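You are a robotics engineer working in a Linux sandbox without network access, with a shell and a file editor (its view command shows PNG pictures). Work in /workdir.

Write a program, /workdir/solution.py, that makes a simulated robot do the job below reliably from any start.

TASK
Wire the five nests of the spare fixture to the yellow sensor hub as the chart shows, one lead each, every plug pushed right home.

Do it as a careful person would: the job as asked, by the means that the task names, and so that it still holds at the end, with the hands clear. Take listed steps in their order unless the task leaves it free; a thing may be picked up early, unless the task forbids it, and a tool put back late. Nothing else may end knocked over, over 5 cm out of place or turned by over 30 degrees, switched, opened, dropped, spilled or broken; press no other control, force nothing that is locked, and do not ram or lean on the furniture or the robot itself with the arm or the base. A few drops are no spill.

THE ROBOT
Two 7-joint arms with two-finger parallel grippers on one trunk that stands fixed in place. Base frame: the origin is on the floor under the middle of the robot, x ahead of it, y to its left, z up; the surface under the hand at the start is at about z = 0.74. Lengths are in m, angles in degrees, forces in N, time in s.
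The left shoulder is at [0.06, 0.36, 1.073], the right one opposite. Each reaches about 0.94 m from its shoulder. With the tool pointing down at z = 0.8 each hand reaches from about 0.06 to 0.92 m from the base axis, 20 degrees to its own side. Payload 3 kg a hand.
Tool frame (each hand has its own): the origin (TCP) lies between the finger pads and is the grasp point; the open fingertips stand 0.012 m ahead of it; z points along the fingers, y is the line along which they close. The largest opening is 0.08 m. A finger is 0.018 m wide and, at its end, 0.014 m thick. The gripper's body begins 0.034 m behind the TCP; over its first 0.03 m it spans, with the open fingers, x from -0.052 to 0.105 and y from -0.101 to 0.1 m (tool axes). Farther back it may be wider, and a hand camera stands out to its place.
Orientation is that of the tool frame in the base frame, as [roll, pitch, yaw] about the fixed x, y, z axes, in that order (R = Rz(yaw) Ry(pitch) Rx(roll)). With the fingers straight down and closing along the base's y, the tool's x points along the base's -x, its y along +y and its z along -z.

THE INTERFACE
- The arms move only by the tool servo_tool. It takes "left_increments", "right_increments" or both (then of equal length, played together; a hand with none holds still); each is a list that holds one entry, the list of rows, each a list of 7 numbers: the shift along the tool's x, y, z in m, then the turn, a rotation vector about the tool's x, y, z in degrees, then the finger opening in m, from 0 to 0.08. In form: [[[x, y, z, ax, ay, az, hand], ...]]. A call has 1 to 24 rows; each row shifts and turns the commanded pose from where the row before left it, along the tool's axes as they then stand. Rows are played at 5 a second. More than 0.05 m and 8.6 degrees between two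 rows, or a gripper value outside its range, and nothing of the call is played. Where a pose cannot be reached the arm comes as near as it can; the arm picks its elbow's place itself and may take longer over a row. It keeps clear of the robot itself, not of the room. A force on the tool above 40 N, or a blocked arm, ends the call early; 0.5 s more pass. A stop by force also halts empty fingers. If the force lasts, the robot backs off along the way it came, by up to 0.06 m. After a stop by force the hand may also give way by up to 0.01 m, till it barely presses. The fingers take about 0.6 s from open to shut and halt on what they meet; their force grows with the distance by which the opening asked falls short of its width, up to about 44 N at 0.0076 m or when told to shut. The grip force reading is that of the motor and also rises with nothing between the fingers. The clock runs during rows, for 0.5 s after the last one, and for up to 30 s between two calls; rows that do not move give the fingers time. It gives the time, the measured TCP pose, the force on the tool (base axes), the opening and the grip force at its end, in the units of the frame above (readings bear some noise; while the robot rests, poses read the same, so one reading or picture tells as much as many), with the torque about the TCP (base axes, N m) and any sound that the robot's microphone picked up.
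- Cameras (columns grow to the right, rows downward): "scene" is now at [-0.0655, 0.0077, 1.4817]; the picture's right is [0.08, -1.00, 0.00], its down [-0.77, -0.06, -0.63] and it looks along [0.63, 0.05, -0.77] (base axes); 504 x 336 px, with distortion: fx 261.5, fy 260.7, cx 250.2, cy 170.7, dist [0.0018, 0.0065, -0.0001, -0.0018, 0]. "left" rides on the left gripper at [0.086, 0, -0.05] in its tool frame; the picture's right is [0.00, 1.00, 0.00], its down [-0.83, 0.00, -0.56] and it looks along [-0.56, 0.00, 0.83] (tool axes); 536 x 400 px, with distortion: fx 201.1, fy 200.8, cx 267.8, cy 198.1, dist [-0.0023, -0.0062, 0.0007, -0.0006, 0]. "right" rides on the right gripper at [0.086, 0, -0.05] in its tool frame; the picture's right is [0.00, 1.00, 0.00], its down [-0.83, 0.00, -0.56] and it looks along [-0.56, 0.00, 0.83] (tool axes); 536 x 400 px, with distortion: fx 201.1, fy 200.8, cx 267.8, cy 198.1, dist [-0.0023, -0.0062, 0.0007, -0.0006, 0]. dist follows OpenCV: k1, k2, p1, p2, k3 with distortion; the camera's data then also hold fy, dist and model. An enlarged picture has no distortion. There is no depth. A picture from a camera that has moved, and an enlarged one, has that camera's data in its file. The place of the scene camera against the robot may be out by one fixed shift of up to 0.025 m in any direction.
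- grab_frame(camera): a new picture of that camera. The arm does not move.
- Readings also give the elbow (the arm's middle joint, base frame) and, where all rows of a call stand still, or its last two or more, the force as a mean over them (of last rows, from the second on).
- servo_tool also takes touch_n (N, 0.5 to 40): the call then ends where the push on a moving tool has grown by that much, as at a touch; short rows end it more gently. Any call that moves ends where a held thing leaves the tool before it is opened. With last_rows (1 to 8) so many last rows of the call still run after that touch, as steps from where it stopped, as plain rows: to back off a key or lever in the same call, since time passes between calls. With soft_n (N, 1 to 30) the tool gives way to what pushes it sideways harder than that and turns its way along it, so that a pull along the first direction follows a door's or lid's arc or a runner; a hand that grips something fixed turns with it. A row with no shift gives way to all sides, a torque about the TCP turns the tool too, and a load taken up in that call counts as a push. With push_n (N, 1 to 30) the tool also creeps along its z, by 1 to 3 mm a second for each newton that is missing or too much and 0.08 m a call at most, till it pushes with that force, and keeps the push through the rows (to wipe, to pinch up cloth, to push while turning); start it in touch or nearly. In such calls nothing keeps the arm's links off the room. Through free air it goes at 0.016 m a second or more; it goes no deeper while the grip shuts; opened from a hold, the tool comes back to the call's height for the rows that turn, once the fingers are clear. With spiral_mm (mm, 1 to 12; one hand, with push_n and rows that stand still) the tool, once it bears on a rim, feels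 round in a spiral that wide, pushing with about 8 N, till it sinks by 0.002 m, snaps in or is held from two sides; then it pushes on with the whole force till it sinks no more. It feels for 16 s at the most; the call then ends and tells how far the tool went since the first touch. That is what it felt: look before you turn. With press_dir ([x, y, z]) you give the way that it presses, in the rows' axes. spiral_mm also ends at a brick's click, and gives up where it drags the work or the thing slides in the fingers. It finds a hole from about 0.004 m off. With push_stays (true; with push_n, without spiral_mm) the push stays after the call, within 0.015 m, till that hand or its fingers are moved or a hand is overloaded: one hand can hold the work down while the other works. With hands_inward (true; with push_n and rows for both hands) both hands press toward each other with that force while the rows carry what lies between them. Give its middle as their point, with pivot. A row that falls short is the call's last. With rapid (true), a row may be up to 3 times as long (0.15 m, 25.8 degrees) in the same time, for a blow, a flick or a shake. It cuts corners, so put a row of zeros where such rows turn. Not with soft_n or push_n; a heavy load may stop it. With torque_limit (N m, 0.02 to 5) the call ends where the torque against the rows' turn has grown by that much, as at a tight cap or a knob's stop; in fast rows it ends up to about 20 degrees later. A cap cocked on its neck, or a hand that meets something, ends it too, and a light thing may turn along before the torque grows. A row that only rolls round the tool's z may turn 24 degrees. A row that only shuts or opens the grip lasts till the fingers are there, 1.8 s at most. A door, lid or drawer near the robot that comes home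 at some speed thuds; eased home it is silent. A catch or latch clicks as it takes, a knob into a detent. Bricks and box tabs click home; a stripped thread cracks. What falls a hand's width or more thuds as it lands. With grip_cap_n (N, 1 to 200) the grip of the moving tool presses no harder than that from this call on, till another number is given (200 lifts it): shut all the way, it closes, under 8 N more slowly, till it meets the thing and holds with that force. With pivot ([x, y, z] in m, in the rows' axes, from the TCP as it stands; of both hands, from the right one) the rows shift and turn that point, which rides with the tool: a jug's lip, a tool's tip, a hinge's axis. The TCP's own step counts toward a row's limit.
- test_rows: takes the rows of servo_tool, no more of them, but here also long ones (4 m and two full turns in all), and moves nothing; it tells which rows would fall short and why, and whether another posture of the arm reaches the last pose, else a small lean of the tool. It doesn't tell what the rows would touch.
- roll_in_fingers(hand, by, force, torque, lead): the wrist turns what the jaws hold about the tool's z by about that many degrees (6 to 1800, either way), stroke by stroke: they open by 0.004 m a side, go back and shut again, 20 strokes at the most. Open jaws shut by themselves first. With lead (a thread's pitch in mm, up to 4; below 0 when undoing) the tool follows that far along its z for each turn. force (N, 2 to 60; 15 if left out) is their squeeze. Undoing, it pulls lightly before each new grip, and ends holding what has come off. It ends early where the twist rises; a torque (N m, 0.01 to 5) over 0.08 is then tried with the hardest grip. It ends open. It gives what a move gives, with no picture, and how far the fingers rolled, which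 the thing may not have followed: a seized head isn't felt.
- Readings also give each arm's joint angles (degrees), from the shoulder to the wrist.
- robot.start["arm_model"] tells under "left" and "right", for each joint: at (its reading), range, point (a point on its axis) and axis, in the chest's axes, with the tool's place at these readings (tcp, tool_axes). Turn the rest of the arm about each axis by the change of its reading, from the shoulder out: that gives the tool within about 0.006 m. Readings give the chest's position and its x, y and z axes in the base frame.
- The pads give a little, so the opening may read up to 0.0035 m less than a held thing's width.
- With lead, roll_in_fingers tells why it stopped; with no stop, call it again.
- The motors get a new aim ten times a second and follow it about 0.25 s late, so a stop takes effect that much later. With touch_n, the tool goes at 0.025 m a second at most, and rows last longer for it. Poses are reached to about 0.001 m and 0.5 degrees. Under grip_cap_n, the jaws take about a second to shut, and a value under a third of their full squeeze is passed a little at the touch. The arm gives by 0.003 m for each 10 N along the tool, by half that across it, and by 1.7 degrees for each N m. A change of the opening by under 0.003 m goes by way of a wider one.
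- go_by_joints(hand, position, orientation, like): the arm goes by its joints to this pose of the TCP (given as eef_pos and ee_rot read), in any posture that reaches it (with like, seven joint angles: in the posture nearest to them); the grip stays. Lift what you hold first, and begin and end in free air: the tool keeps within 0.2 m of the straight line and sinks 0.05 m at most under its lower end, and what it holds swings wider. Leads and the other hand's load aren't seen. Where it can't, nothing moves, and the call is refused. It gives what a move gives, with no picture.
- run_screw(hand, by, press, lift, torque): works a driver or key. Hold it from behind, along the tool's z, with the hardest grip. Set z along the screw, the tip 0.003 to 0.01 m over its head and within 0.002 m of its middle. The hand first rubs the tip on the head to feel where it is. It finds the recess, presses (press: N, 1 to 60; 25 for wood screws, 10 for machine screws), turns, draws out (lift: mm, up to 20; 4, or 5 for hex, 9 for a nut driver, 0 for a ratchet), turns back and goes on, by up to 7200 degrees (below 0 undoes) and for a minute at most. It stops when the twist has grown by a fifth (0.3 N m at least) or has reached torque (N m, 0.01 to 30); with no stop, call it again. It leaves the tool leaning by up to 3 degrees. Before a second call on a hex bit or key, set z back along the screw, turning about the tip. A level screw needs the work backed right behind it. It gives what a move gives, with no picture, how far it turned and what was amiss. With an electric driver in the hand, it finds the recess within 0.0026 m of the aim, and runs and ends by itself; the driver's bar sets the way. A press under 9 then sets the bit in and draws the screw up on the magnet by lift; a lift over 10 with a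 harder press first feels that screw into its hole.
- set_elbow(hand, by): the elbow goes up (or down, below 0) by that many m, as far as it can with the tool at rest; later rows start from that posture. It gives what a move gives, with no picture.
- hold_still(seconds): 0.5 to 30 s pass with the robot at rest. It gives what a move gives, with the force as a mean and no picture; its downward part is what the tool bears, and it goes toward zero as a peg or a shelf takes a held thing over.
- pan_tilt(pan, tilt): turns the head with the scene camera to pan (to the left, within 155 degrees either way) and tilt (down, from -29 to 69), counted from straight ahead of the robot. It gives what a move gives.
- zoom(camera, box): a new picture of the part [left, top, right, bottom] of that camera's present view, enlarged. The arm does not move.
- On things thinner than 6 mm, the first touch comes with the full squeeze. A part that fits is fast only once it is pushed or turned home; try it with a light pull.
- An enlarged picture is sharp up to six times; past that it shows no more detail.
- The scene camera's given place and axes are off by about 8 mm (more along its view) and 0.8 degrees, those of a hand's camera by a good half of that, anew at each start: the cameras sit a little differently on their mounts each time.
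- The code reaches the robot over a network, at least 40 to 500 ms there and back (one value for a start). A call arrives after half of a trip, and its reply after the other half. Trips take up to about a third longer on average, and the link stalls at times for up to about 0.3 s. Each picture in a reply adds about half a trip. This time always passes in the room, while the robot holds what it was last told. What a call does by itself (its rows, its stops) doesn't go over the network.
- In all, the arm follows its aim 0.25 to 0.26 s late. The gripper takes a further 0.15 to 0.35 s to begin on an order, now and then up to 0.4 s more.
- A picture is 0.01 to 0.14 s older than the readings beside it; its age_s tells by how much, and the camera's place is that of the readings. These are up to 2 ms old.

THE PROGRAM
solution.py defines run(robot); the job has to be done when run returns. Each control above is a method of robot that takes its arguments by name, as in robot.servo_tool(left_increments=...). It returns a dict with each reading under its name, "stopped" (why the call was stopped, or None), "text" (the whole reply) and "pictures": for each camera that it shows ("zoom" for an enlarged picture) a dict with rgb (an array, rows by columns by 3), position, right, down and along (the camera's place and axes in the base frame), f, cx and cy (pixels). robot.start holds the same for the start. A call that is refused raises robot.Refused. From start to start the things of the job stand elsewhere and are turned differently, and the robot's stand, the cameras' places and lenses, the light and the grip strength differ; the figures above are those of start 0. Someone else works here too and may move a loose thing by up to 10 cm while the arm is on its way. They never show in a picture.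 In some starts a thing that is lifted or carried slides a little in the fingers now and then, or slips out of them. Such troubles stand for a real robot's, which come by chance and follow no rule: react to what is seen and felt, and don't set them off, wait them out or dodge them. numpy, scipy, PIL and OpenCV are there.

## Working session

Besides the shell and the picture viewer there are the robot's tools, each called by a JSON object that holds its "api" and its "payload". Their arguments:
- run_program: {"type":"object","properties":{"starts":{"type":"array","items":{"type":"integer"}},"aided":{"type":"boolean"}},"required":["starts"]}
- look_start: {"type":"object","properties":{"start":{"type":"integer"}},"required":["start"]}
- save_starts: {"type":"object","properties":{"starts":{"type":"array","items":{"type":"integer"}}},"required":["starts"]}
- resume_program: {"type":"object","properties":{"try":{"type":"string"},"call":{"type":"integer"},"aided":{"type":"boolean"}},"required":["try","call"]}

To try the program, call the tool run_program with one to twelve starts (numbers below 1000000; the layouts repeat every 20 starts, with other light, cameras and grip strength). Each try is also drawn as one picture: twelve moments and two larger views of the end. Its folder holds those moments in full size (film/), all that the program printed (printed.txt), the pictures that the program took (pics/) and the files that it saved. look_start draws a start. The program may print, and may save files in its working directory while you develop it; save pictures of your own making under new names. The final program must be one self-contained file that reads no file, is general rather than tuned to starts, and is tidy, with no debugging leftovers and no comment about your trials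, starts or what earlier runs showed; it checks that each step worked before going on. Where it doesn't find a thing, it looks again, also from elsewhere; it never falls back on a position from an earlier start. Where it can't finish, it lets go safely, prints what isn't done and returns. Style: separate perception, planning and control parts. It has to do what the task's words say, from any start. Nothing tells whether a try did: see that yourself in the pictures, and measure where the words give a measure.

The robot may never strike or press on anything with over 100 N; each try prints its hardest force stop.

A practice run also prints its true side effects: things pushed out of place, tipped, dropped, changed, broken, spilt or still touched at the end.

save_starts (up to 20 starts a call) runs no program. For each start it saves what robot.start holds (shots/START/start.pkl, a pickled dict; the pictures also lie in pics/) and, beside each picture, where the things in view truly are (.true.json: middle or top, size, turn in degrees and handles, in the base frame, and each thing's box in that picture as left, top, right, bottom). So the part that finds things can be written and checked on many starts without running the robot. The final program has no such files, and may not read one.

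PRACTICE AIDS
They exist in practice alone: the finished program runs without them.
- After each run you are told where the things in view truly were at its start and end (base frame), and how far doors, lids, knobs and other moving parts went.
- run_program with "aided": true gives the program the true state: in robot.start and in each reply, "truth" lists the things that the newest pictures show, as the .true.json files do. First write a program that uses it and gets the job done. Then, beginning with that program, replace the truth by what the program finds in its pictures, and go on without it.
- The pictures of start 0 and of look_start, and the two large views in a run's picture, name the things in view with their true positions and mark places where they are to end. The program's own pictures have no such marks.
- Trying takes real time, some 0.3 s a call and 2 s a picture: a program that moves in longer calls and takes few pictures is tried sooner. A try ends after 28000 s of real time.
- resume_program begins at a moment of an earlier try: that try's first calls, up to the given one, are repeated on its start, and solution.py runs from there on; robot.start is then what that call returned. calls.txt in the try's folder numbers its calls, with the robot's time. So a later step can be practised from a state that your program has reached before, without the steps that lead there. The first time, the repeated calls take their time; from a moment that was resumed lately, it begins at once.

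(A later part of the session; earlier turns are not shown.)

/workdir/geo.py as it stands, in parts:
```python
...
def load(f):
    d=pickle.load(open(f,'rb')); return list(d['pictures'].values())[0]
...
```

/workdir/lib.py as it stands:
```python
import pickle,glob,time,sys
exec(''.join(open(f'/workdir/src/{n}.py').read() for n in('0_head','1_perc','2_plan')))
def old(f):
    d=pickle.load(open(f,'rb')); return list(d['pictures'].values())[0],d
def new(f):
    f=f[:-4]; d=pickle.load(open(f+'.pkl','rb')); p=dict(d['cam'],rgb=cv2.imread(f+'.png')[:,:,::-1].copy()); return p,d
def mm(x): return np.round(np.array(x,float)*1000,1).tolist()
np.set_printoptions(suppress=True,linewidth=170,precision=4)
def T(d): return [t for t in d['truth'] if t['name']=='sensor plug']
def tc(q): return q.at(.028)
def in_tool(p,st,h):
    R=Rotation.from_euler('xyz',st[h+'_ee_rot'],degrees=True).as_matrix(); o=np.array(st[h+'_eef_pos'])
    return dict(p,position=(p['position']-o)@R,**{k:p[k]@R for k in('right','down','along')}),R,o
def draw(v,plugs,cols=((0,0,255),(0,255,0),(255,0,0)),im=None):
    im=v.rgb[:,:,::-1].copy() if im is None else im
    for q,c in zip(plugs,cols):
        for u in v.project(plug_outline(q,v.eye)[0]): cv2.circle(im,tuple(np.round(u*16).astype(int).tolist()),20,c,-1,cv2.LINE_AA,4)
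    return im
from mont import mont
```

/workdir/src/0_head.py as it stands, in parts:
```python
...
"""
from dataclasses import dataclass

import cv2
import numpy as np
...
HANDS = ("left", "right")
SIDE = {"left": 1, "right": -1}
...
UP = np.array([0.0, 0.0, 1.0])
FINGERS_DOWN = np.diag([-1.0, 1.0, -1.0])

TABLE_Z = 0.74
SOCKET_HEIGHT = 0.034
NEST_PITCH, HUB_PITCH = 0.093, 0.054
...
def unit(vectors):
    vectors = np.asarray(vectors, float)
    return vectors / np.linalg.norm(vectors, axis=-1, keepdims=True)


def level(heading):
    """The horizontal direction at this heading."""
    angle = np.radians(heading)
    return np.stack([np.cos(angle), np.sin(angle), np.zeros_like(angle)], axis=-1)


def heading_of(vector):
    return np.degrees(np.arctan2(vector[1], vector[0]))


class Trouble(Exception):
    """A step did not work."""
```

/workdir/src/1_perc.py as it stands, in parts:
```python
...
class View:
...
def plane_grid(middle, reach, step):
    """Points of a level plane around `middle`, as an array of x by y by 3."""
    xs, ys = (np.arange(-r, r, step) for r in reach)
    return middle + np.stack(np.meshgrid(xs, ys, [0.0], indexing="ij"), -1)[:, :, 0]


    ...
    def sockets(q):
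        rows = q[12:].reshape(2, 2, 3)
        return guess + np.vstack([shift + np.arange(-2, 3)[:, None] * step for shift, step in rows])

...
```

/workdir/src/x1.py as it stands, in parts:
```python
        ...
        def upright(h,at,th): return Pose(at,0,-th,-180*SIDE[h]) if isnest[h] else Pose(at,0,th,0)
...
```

View /workdir/tmp/all.png

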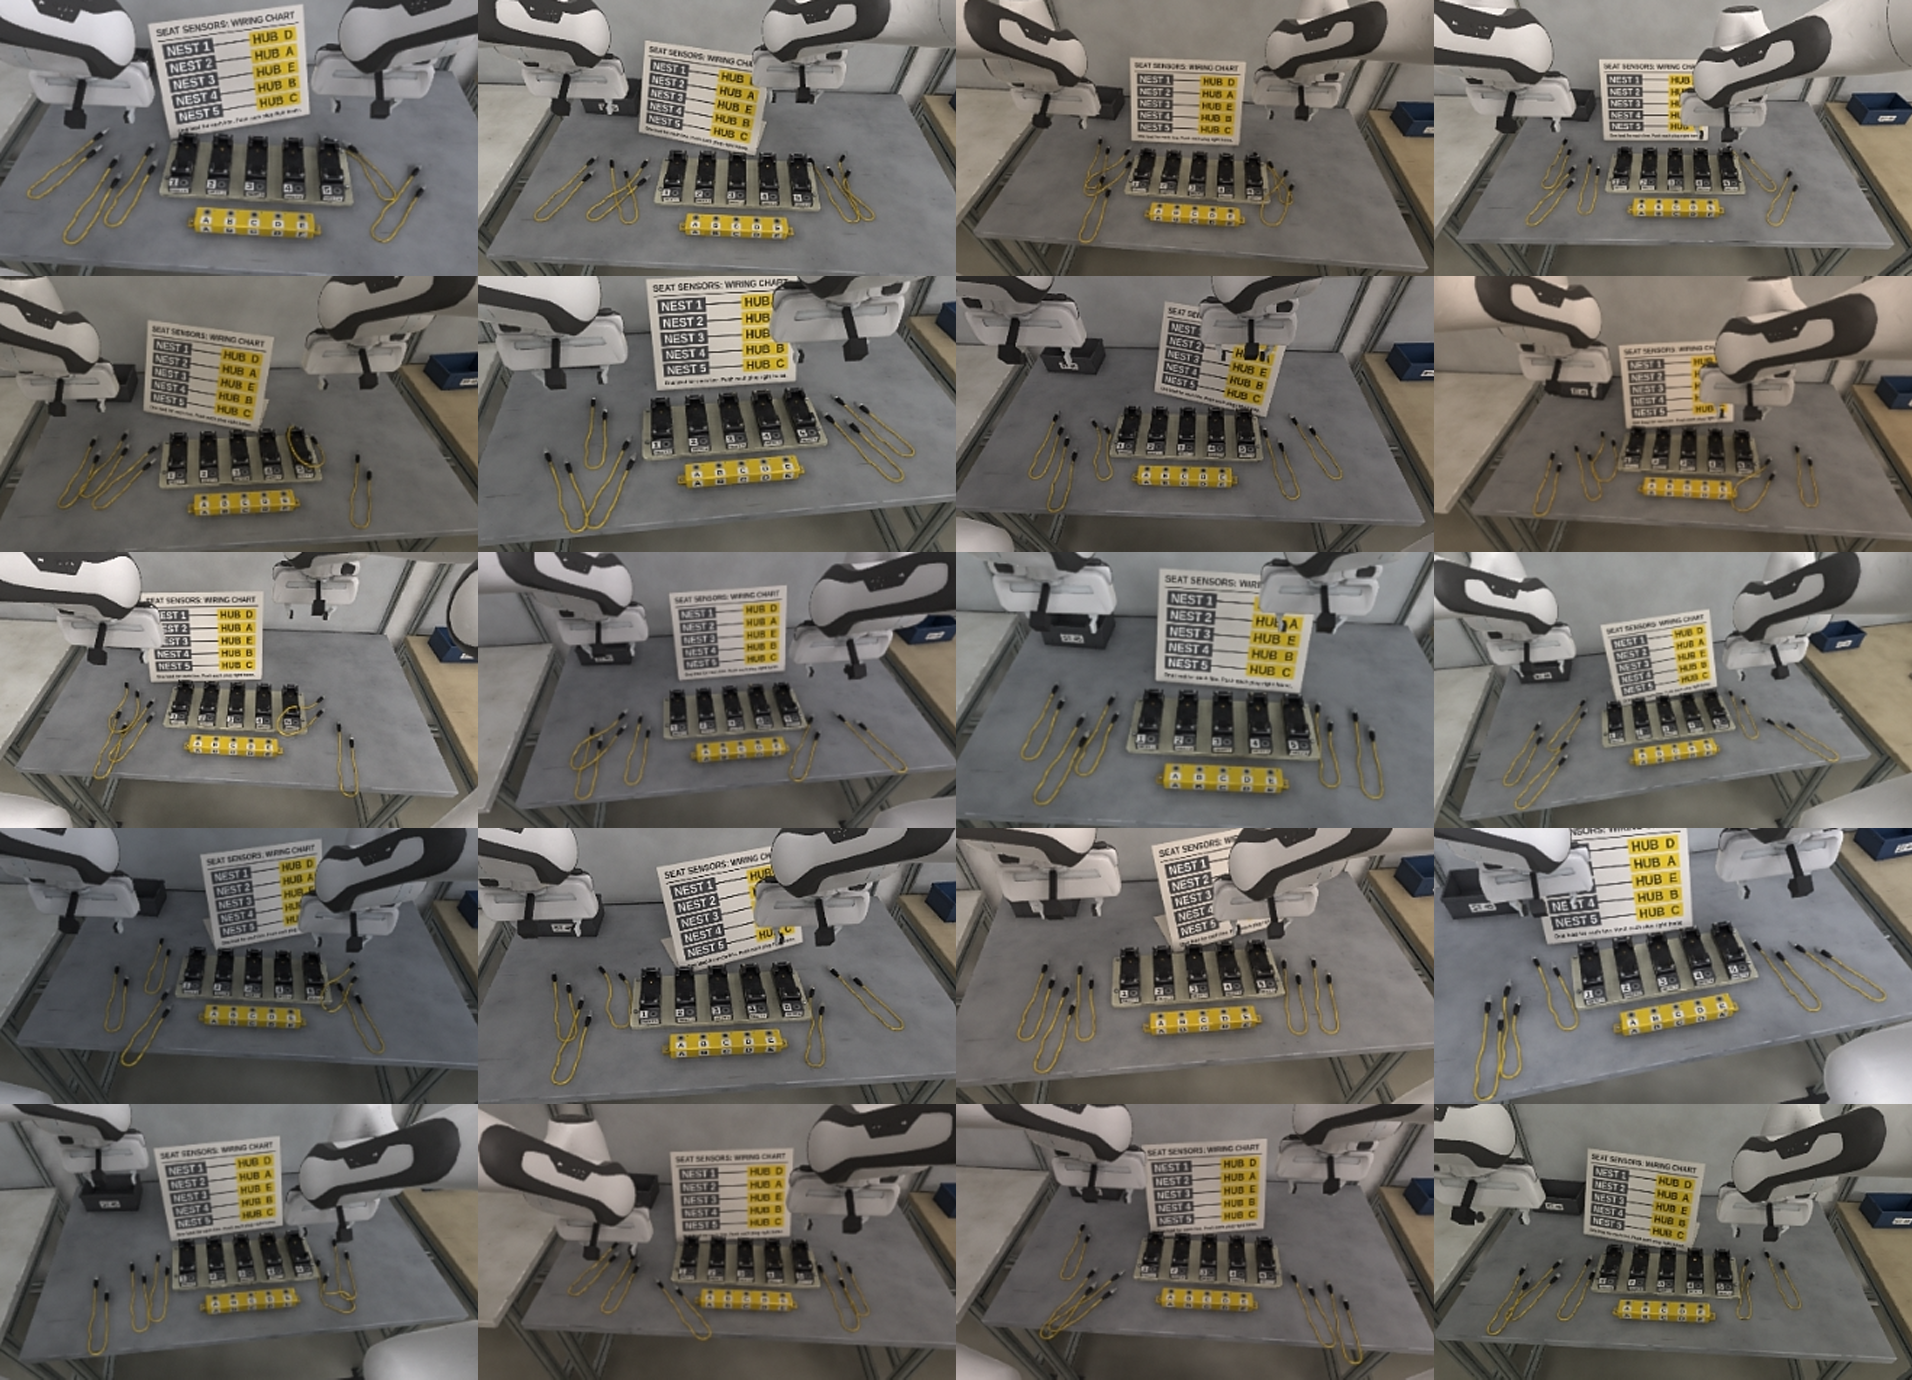

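```bash
cd /workdir && cat > src/2_plan.py <<'EOF'


# ---------------------------------------------------------------------------------- planning

@dataclass
class Pose:
    """A tool pose: from fingers down it is turned by `yaw`, then the fingers lean along `lean`.

    `lean` is a level vector in degrees. The yaw is not wrapped: it says which way the wrist winds.
    """
    at: np.ndarray
    yaw: float = 0.0
    lean: np.ndarray = (0.0, 0.0, 0.0)

    def __post_init__(self):
        self.at, self.lean = np.array(self.at, float), np.array(self.lean, float)

    @classmethod
    def slanted(cls, at, yaw, slant):
        """Leaning away from the camera, so that a plug gripped at this slant is upright."""
        return cls(at, yaw, slant * level(yaw))

    @classmethod
    def from_axes(cls, at, axes, near_yaw):
        swing = np.cross(-UP, axes[:, 2])
        swing *= np.arctan2(np.linalg.norm(swing), -axes[2, 2]) / max(np.linalg.norm(swing), 1e-9)
        yaw = heading_of(Rotation.from_rotvec(-swing).apply(-axes[:, 0]))
        return cls(at, wrapped(yaw, near_yaw), np.degrees(np.cross(UP, swing)))

    @property
    def axes(self):
        swing = Rotation.from_rotvec(np.cross(self.lean, UP), degrees=True)
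        return (swing * Rotation.from_euler("z", self.yaw, degrees=True)).as_matrix() @ FINGERS_DOWN

    def placed(self, at):
        return Pose(at, self.yaw, self.lean)

    def shifted(self, by):
        return self.placed(self.at + by)

    def towards(self, other, share):
        return Pose(self.at + share * (other.at - self.at), self.yaw + share * (other.yaw - self.yaw),
                    self.lean + share * (other.lean - self.lean))

    def to_base(self, points):
        return self.at + np.asarray(points, float) @ self.axes.T


@dataclass
class Block:
    """An obstacle that stands on the table: a rectangle in its own level frame, up to `top`."""
    origin: np.ndarray
    forward: np.ndarray
    along: tuple
    across: tuple
    top: float

    def distances(self, points):
        offsets = points - self.origin
        u, v = offsets @ self.forward, offsets @ np.cross(UP, self.forward)
        return np.max([self.along[0] - u, u - self.along[1], self.across[0] - v, v - self.across[1],
                       points[..., 2] - self.top], axis=0)


@dataclass
class Bench:
    """Where the sockets and the chart are. Sockets 0 to 4 are the nests', 5 to 9 the hub's."""
    sockets: np.ndarray
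    chart_foot: np.ndarray

    @property
    def forward(self):
        return unit(np.cross(self.sockets[0] - self.sockets[4], UP))

    @property
    def hub(self):
        return self.sockets[7]

    def fixture(self):
        """Plate, nest bodies, their two walls and the hub, measured from the middle nest's socket."""
        parts = (((-0.024, 0.170), (-0.230, 0.250), 0.011), ((-0.016, 0.166), (-0.204, 0.224), 0.035),
                 ((0.020, 0.064), (-0.204, 0.224), 0.059), ((0.122, 0.168), (-0.204, 0.224), 0.059),
                 ((-0.120, -0.068), (-0.135, 0.155), 0.035), ((-0.110, -0.080), (-0.152, 0.172), 0.008))
        return [Block(self.sockets[2], self.forward, along, across, TABLE_Z + height)
                for along, across, height in parts]

    def obstacles(self, filled=()):
        left, right = self.chart_foot
        half = np.linalg.norm(left - right) / 2 + 0.015
        chart = Block((left + right) / 2, unit(np.cross(left - right, UP)), (-0.015, 0.18), (-half, half),
                      TABLE_Z + 0.28)
        plugs = [Block(self.sockets[socket], self.forward, (-0.012, 0.012), (-0.012, 0.012), TABLE_Z + 0.12)
                 for socket in filled]
        return self.fixture() + [chart] + plugs


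def hand_points(opening):
    """Points on the fingers, the palm and the camera, in the tool's frame."""
    half = 500 * opening
    fingers = [(x, side * (half + y), z) for x in (-9, 0, 9) for side in (-1, 1)
               for y, z in ((0, 12), (7, 12), (14, 12), (15, 0), (20, -12), (27, -24), (34, -34))]
    palm = [(x, y, z) for y in np.linspace(-102, 102, 25) for x, z in ((-26, -50), (-16, -34), (16, -34), (26, -50))]
    camera = [(x, y, z) for y in (-16, 0, 16) for x, z in ((-52, -47), (-30, -47), (74, -61), (93, -47), (112, -72))]
    wrist = [(*(55 * way[:2]), z) for way in level(np.arange(0, 360, 30)) for z in (-110, -200)]
    return np.array(fingers + palm + camera + wrist, float) / 1000


def clearance(points, obstacles):
    return min(block.distances(points).min() for block in obstacles)


@dataclass
class Grasp:
    cost: float
    hand: str
    pose: Pose
    opening: float


def grasp_on_table(hand, place, heading, tilt, opening):
    """The pose in which the fingertips rest on the table, on both sides of something at `place`."""
    pose = Pose(place, wrapped(heading, -110 * SIDE[hand]), tilt * level(heading + 90))
    lift = TABLE_Z - pose.to_base(hand_points(opening))[:, 2].min()
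    return pose.shifted(lift * pose.axes[:, 2] / pose.axes[2, 2])


def plan_plug_grasp(hand, plug, obstacles, cable_at=None):
    """The cheapest grasp of a lying plug, with its tip toward the camera, or None."""
    grasps = []
    for behind, askew, tilt in product((0.036, 0.028, 0.020), (0, -12, 12, -24, 24), (0, -8, 8, -14, 14)):
        opening = 0.028 - 0.0005 * abs(tilt) + 0.00025 * abs(askew)
        pose = grasp_on_table(hand, plug.at(behind), heading_of(-plug.axis) + askew, tilt, opening)
        room = clearance(pose.to_base(hand_points(opening)), obstacles)
        if room > 0.0025 and pose.to_base([0, 0, 0.012])[2] < TABLE_Z + 0.0065 \
                and np.linalg.norm((pose.at - SHOULDER[hand])[:2]) < ARM_REACH:
            cost = (askew / 24) ** 2 + (tilt / 11) ** 2 + (0.036 - behind) / 0.04 + max(0.008 - room, 0) / 0.003
            if cable_at:
                swept = plane_grid(np.zeros(3), (0.011, opening / 2 + 0.016), 0.002).reshape(-1, 3)
                cost += 30 * cable_at(pose.to_base(swept + [0, 0, 0.009])).mean()
            grasps.append(Grasp(cost, hand, pose, opening))
    return min(grasps, key=lambda grasp: grasp.cost, default=None)
EOF
python3 - <<'EOF'
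import re
p='/workdir/src/0_head.py'; s=open(p).read()
s=s.replace("from dataclasses import dataclass\n","from dataclasses import dataclass\nfrom itertools import product\n")
s=s.replace('FINGERS_DOWN = np.diag([-1.0, 1.0, -1.0])\n','FINGERS_DOWN = np.diag([-1.0, 1.0, -1.0])\nSHOULDER = {hand: np.array([0.06, 0.36 * SIDE[hand], 1.073]) for hand in HANDS}\nARM_REACH = 0.785\n')
s=s.replace('class Trouble','def wrapped(angle, near):\n    """The same direction as `angle`, within half a turn of `near`."""\n    return near + (angle - near + 180) % 360 - 180\n\n\nclass Trouble')
open(p,'w').write(s)
EOF
python3 - <<'EOF'
import pickle
d=pickle.load(open('/workdir/shots/0/start.pkl','rb')); print(d.keys()); print({k:(v if k!='rgb' else v.shape) for k,v in d['pictures']['left'].items()})
EOF
cat runs/007_start4/printed.txt | head -30; cat t3.py | head -40; ls runs/007_start0 runs/007_start0/p* | head -60
```

```text
dict_keys(['stopped', 'text', 'time_s', 'left_eef_pos', 'left_ee_rot', 'left_wrist_force', 'left_ft_torque', 'left_finger_gap', 'left_finger_force', 'left_joint angles', 'left_elbow', 'right_eef_pos', 'right_ee_rot', 'right_wrist_force', 'right_ft_torque', 'right_finger_gap', 'right_finger_force', 'right_joint angles', 'right_elbow', 'chest position', 'chest axes', 'head pan, tilt', 'pictures', 'arm_model'])
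{'position': array([0.3748, 0.3102, 1.0744]), 'right': array([-1.5e-03,  1.0e+00,  3.0e-04]), 'down': array([0.8265, 0.0011, 0.5629]), 'along': array([ 0.5629,  0.0012, -0.8265]), 'f': 201.1, 'cx': 267.8, 'cy': 198.1, 'fy': 200.8, 'dist': array([-0.0023, -0.0062,  0.0007, -0.0006,  0.    ]), 'model': 'radial', 'age_s': 0.027, 'rgb': (400, 536, 3)}
left go [0.45 0.5  1.1 ] err [ 0.0036  0.0036 -0.0017] 0.14 F [0.3, 0.5, -0.2] gap 0.0799 0.1 stop None t 2.0 []
right go [ 0.45 -0.5   1.1 ] err [ 0.0038 -0.0021 -0.0019] 0.0 F [1.3, 1.0, -0.4] gap 0.08 0.0 stop None t 4.5 []
hub [ 0.44243223 -0.06860325  0.765     ]
left go [ 0.5179 -0.0686  0.9204] err [-0.0013 -0.0037  0.0026] 0.22 F [-0.4, -0.2, 0.8] gap 0.0799 0.1 stop None t 9.6 []
left go [ 0.5012 -0.0365  0.902 ] err [-0.0019 -0.0022 -0.0003] 0.49 F [-1.0, 1.0, 0.0] gap 0.0799 0.0 stop None t 13.7 []
left go [ 0.5296 -0.0062  0.8954] err [-0.0003  0.0007 -0.0007] 0.41 F [0.7, -0.6, -1.1] gap 0.0799 0.1 stop None t 19.1 []
left go [ 0.5225 -0.0686  0.9127] err [0.0017 0.0003 0.0004] 0.1 F [-0.2, 0.3, -0.3] gap 0.0799 0.0 stop None t 23.2 []
left go [0.45 0.5  1.05] err [-0.0038 -0.0013  0.0006] 0.32 F [0.1, -0.1, -0.6] gap 0.0799 0.0 stop None t 28.5 []
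left go [0.62 0.33 1.  ] err [ 0.0058  0.0027 -0.0006] 0.28 F [0.7, -0.2, -0.1] gap 0.0799 0.0 stop None t 30.5 []
left go [0.72 0.36 0.93] err [-0.0004 -0.002   0.0003] 0.36 F [0.1, 0.8, 1.4] gap 0.0799 0.2 stop None t 32.9 []
left go [0.45 0.5  1.05] err [-0.002  -0.0004  0.0006] 0.64 F [-0.3, 0.6, 0.0] gap 0.0799 0.1 stop None t 36.5 []
right go [ 0.5179 -0.0686  0.9204] err [-0.005   0.0046  0.0049] 0.22 F [1.1, -1.1, 0.2] gap 0.08 0.0 stop None t 39.6 []
right go [ 0.5012 -0.1007  0.902 ] err [ 0.0018 -0.0023 -0.0023] 0.41 F [0.4, -0.9, -0.1] gap 0.08 0.0 stop None t 44.5 []
right go [ 0.5296 -0.131   0.8954] err [-0.0019  0.0002 -0.0001] 0.34 F [-0.1, -0.3, 0.3] gap 0.08 0.1 stop None t 50.0 []
right go [ 0.5225 -0.0686  0.9127] err [-0.0006  0.0025  0.001 ] 0.31 F [-0.2, -0.7, 0.3] gap 0.08 0.0 stop None t 54.0 []
right go [ 0.45 -0.5   1.05] err [ 0.0014 -0.0037  0.0011] 0.22 F [-0.3, 0.3, 0.1] gap 0.08 0.2 stop None t 58.7 []
right go [ 0.62 -0.33  1.  ] err [-0.0001  0.0033 -0.0057] 0.64 F [0.8, -0.2, 0.3] gap 0.08 0.1 stop None t 60.7 []
right go [ 0.72 -0.36  0.93] err [ 0.0012 -0.002   0.0052] 0.15 F [0.2, -0.6, -0.1] gap 0.08 0.1 stop None t 63.2 []
right go [ 0.45 -0.5   1.05] err [-0.0013 -0.0003 -0.0005] 0.17 F [0.6, -0.7, 0.6] gap 0.08 0.0 stop None t 66.9 []
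from lib import *
ims=[]
for st in(0,4,8):
    p,d=old(f'runs/007_start{st}/s1.pkl'); L=find_chart_labels(p['rgb']); print(st,L is None,[ {k:x for k,x in t.items() if k!='box'} for t in d['truth'] if 'chart' in t['name']])
    ims.append(p['rgb'][:,:,::-1].copy())
    if L is None: continue
    flat=np.array([[(420+x,150+70*r+y) for x,y in((0,0),(150,0),(150,54),(0,54))] for r in range(5)],np.float32)
    Hm=cv2.findHomography(L.reshape(-1,2),flat.reshape(-1,2))[0]
    print(np.abs(cv2.perspectiveTransform(L.reshape(1,-1,2),Hm)[0]-flat.reshape(-1,2)).max(0))
    im=cv2.warpPerspective(p['rgb'][:,:,::-1],Hm,(660,620))
    for x in range(0,660,50): cv2.line(im,(x,0),(x,12),(0,0,255)); cv2.putText(im,str(x),(x,24),0,.4,(0,0,255))
    for y in range(50,620,50): cv2.line(im,(0,y),(12,y),(0,0,255)); cv2.putText(im,str(y-130),(14,y+4),0,.4,(0,0,255))
    ims[-1]=im
mont(ims,'tmp/m.png',3,1)
runs/007_start0/printed.txt

runs/007_start0:
calls.txt
film
film.png
left0.pkl
left0.png
left1.pkl
left1.png
left2.pkl
left2.png
left3.pkl
left3.png
leftL0.pkl
leftL0.png
leftL1.pkl
leftL1.png
pics
printed.txt
right0.pkl
right0.png
right1.pkl
right1.png
right2.pkl
right2.png
right3.pkl
right3.png
rightL0.pkl
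rightL0.png
rightL1.pkl
rightL1.png
s0.pkl
s0.png
s1.pkl
s1.png
solution.py

runs/007_start0/pics:
000_left.json
000_left.png
000_right.json
000_right.png
000_scene.json
000_scene.png
005_scene.json
005_scene.png
006_zoom.json
006_zoom.png
010_left.json
010_left.png
013_left.json
013_left.png
017_left.json
017_left.png
021_left.json
021_left.png
026_left.json
026_left.png
029_left.json
```

```bash
cd /workdir && cat runs/007_start0/solution.py | tail -40; sed -n 1,80p t2.py
```

```text
        T=r['truth']; T=T['things'] if isinstance(T,dict) else T
        P=[t for t in T if t['name']=='sensor plug']
        if not P: print('no plug'); return
        t=min(P,key=lambda t:np.linalg.norm(np.array(t['centre'])-p))
        print('HELD',name,{k:v for k,v in t.items() if k not in('name','box')},'in tool',np.round(1000*R.T@(np.array(t['centre'])-p),1))
        return t
    def wait(s,t=.5):
        s.last=s.r.hold_still(seconds=t); return s.last
def save(m,h,name,box=None):
    r=m.r.grab_frame(camera=h) if box is None else m.r.zoom(camera=h,box=box)
    p=list(r['pictures'].values())[0]
    cv2.imwrite(name+'.png',p['rgb'][:,:,::-1]); pickle.dump(dict(r,state={k:v for k,v in m.last.items() if k!='pictures'}),open(name+'.pkl','wb'))
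    return p
def run(robot):
    m=M(robot)
    m.go('left',[0.45,0.50,1.10],DOWN)
    m.go('right',[0.45,-0.50,1.10],DOWN)
    m.wait(.5)
    p=save(m,'scene','s0')
    save(m,'scene','s1',[130,50,370,230])
    hsv=cv2.cvtColor(p['rgb'],cv2.COLOR_RGB2HSV)
    y=((hsv[...,0]>15)&(hsv[...,0]<35)&(hsv[...,1]>130)&(hsv[...,2]>70)).astype(np.uint8)
    y=cv2.morphologyEx(cv2.morphologyEx(y,cv2.MORPH_CLOSE,np.ones((1,9))),cv2.MORPH_OPEN,np.ones((2,35)))
    n,l,st,cen=cv2.connectedComponentsWithStats(y)
    u,v=cen[1+np.argmax(st[1:,2])]
    d=p['along']+p['right']*(u-p['cx'])/p['f']+p['down']*(v-p['cy'])/p['f']
    hub=p['position']+d*(0.765-p['position'][2])/d[2]
    print('hub',hub)
    c=hub+[0.06,0,0]
    for h,s in (('left',1),('right',-1)):
        for k,(yaw,tilt,dy,dist) in enumerate([(0,24,0,.24),(-60*s,15,0.03*s,.22),(50*s,34,0.03*s,.22),(0,-5,0,.20)]):
            R=Rz(yaw)@Ry(tilt)@DOWN
            cam=c+[0,dy,0]-dist*(R@np.array([-.563,0,.826]))
            if tilt<0: cam=c+[-0.07,0,.19]
            m.go(h,cam-R@np.array([.086,0,-.05]),R); m.wait(1)
            save(m,h,f'{h}{k}')
        m.go(h,[0.45,0.5*s,1.05],DOWN)
        for k,(x,y,z) in enumerate([(0.62,0.33,1.0),(0.72,0.36,0.93)]):
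            m.go(h,[x,y*s,z],Ry(20)@DOWN); m.wait(.5); save(m,h,f'{h}L{k}')
        m.go(h,[0.45,0.5*s,1.05],DOWN)
from lib import *
def T(d): return [t for t in d['truth'] if t['name']=='sensor plug']
for st in(0,4,8):
    N,H,E=pickle.load(open(f'tmp/cal{st}.pkl','rb'))
    for h in HANDS:
        for k in('L0','L1'):
            p,d=old(f'runs/007_start{st}/{h}{k}.pkl'); v=View(p,E[h]); t0=time.time()
            P=find_lying_plugs(v,np.array([.65,SIDE[h]*.35]),(.3,.3)); out=[]
            tr=[t for t in T(d) if t['centre'][1]*SIDE[h]>0.05]
            for q in P:
                t=min(T(d),key=lambda t:np.linalg.norm(t['centre']-tc(q)))
                out.append(f"{np.linalg.norm(t['centre']-tc(q))*1000:.1f}/{(heading_of(q.axis)-t['yaw']-90+180)%360-180:.0f}")
            print(st,h,k,mm(v.eye),len(tr),len(P),out,round(time.time()-t0,1))
N,H,E=pickle.load(open('tmp/cal0.pkl','rb'))
for f in sorted(glob.glob('runs/014_start0/p/00*catch*.png')):
    p,d=new(f); h='left' if 'left' in f else 'right'; v=View(p,E[h]); t=min(T(d),key=lambda t:np.linalg.norm(t['centre']-v.eye)); t0=time.time()
    q=find_hanging_plug(v,t['centre']+np.array([.02,-.02,.02]),.06)
    print(f[18:24],round(p['f']),'d',round(np.linalg.norm(t['centre']-v.eye),3),None if q is None else (mm(tc(q)-t['centre']),round(np.degrees(np.arccos(-q.axis[2])),1),t['tilt']),round(time.time()-t0,1))
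def in_tool(p,st,h):
    R=Rotation.from_euler('xyz',st[h+'_ee_rot'],degrees=True).as_matrix(); o=np.array(st[h+'_eef_pos'])
    return dict(p,position=(p['position']-o)@R,**{k:p[k]@R for k in('right','down','along')}),R,o
for f in ['runs/013_start0/'+n+'.pkl' for n in 'z0 y0 y1 y2 y3 y4 x0 x1 x2 x3'.split()]+sorted(glob.glob('runs/014_start0/p/00*inhand*.png')):
    p,d=old(f) if 'pkl' in f else new(f); h='right' if 'right' in f else 'left'
    p,R,o=in_tool(p,d['state'],h); v=View(p,E[h]); t=min(T(d),key=lambda t:np.linalg.norm(t['centre']-o)); t0=time.time()
    q=find_held_plug([v],np.arange(10,50,6))
    print(f[-22:],None if q is None else (mm(tc(q)),mm((t['centre']-o)@R),np.degrees([np.arctan2(q.axis[0],q.axis[2]),q.axis[1],np.arccos(-(R@q.axis)[2])]).round(1),t['tilt']),round(time.time()-t0,1))
```

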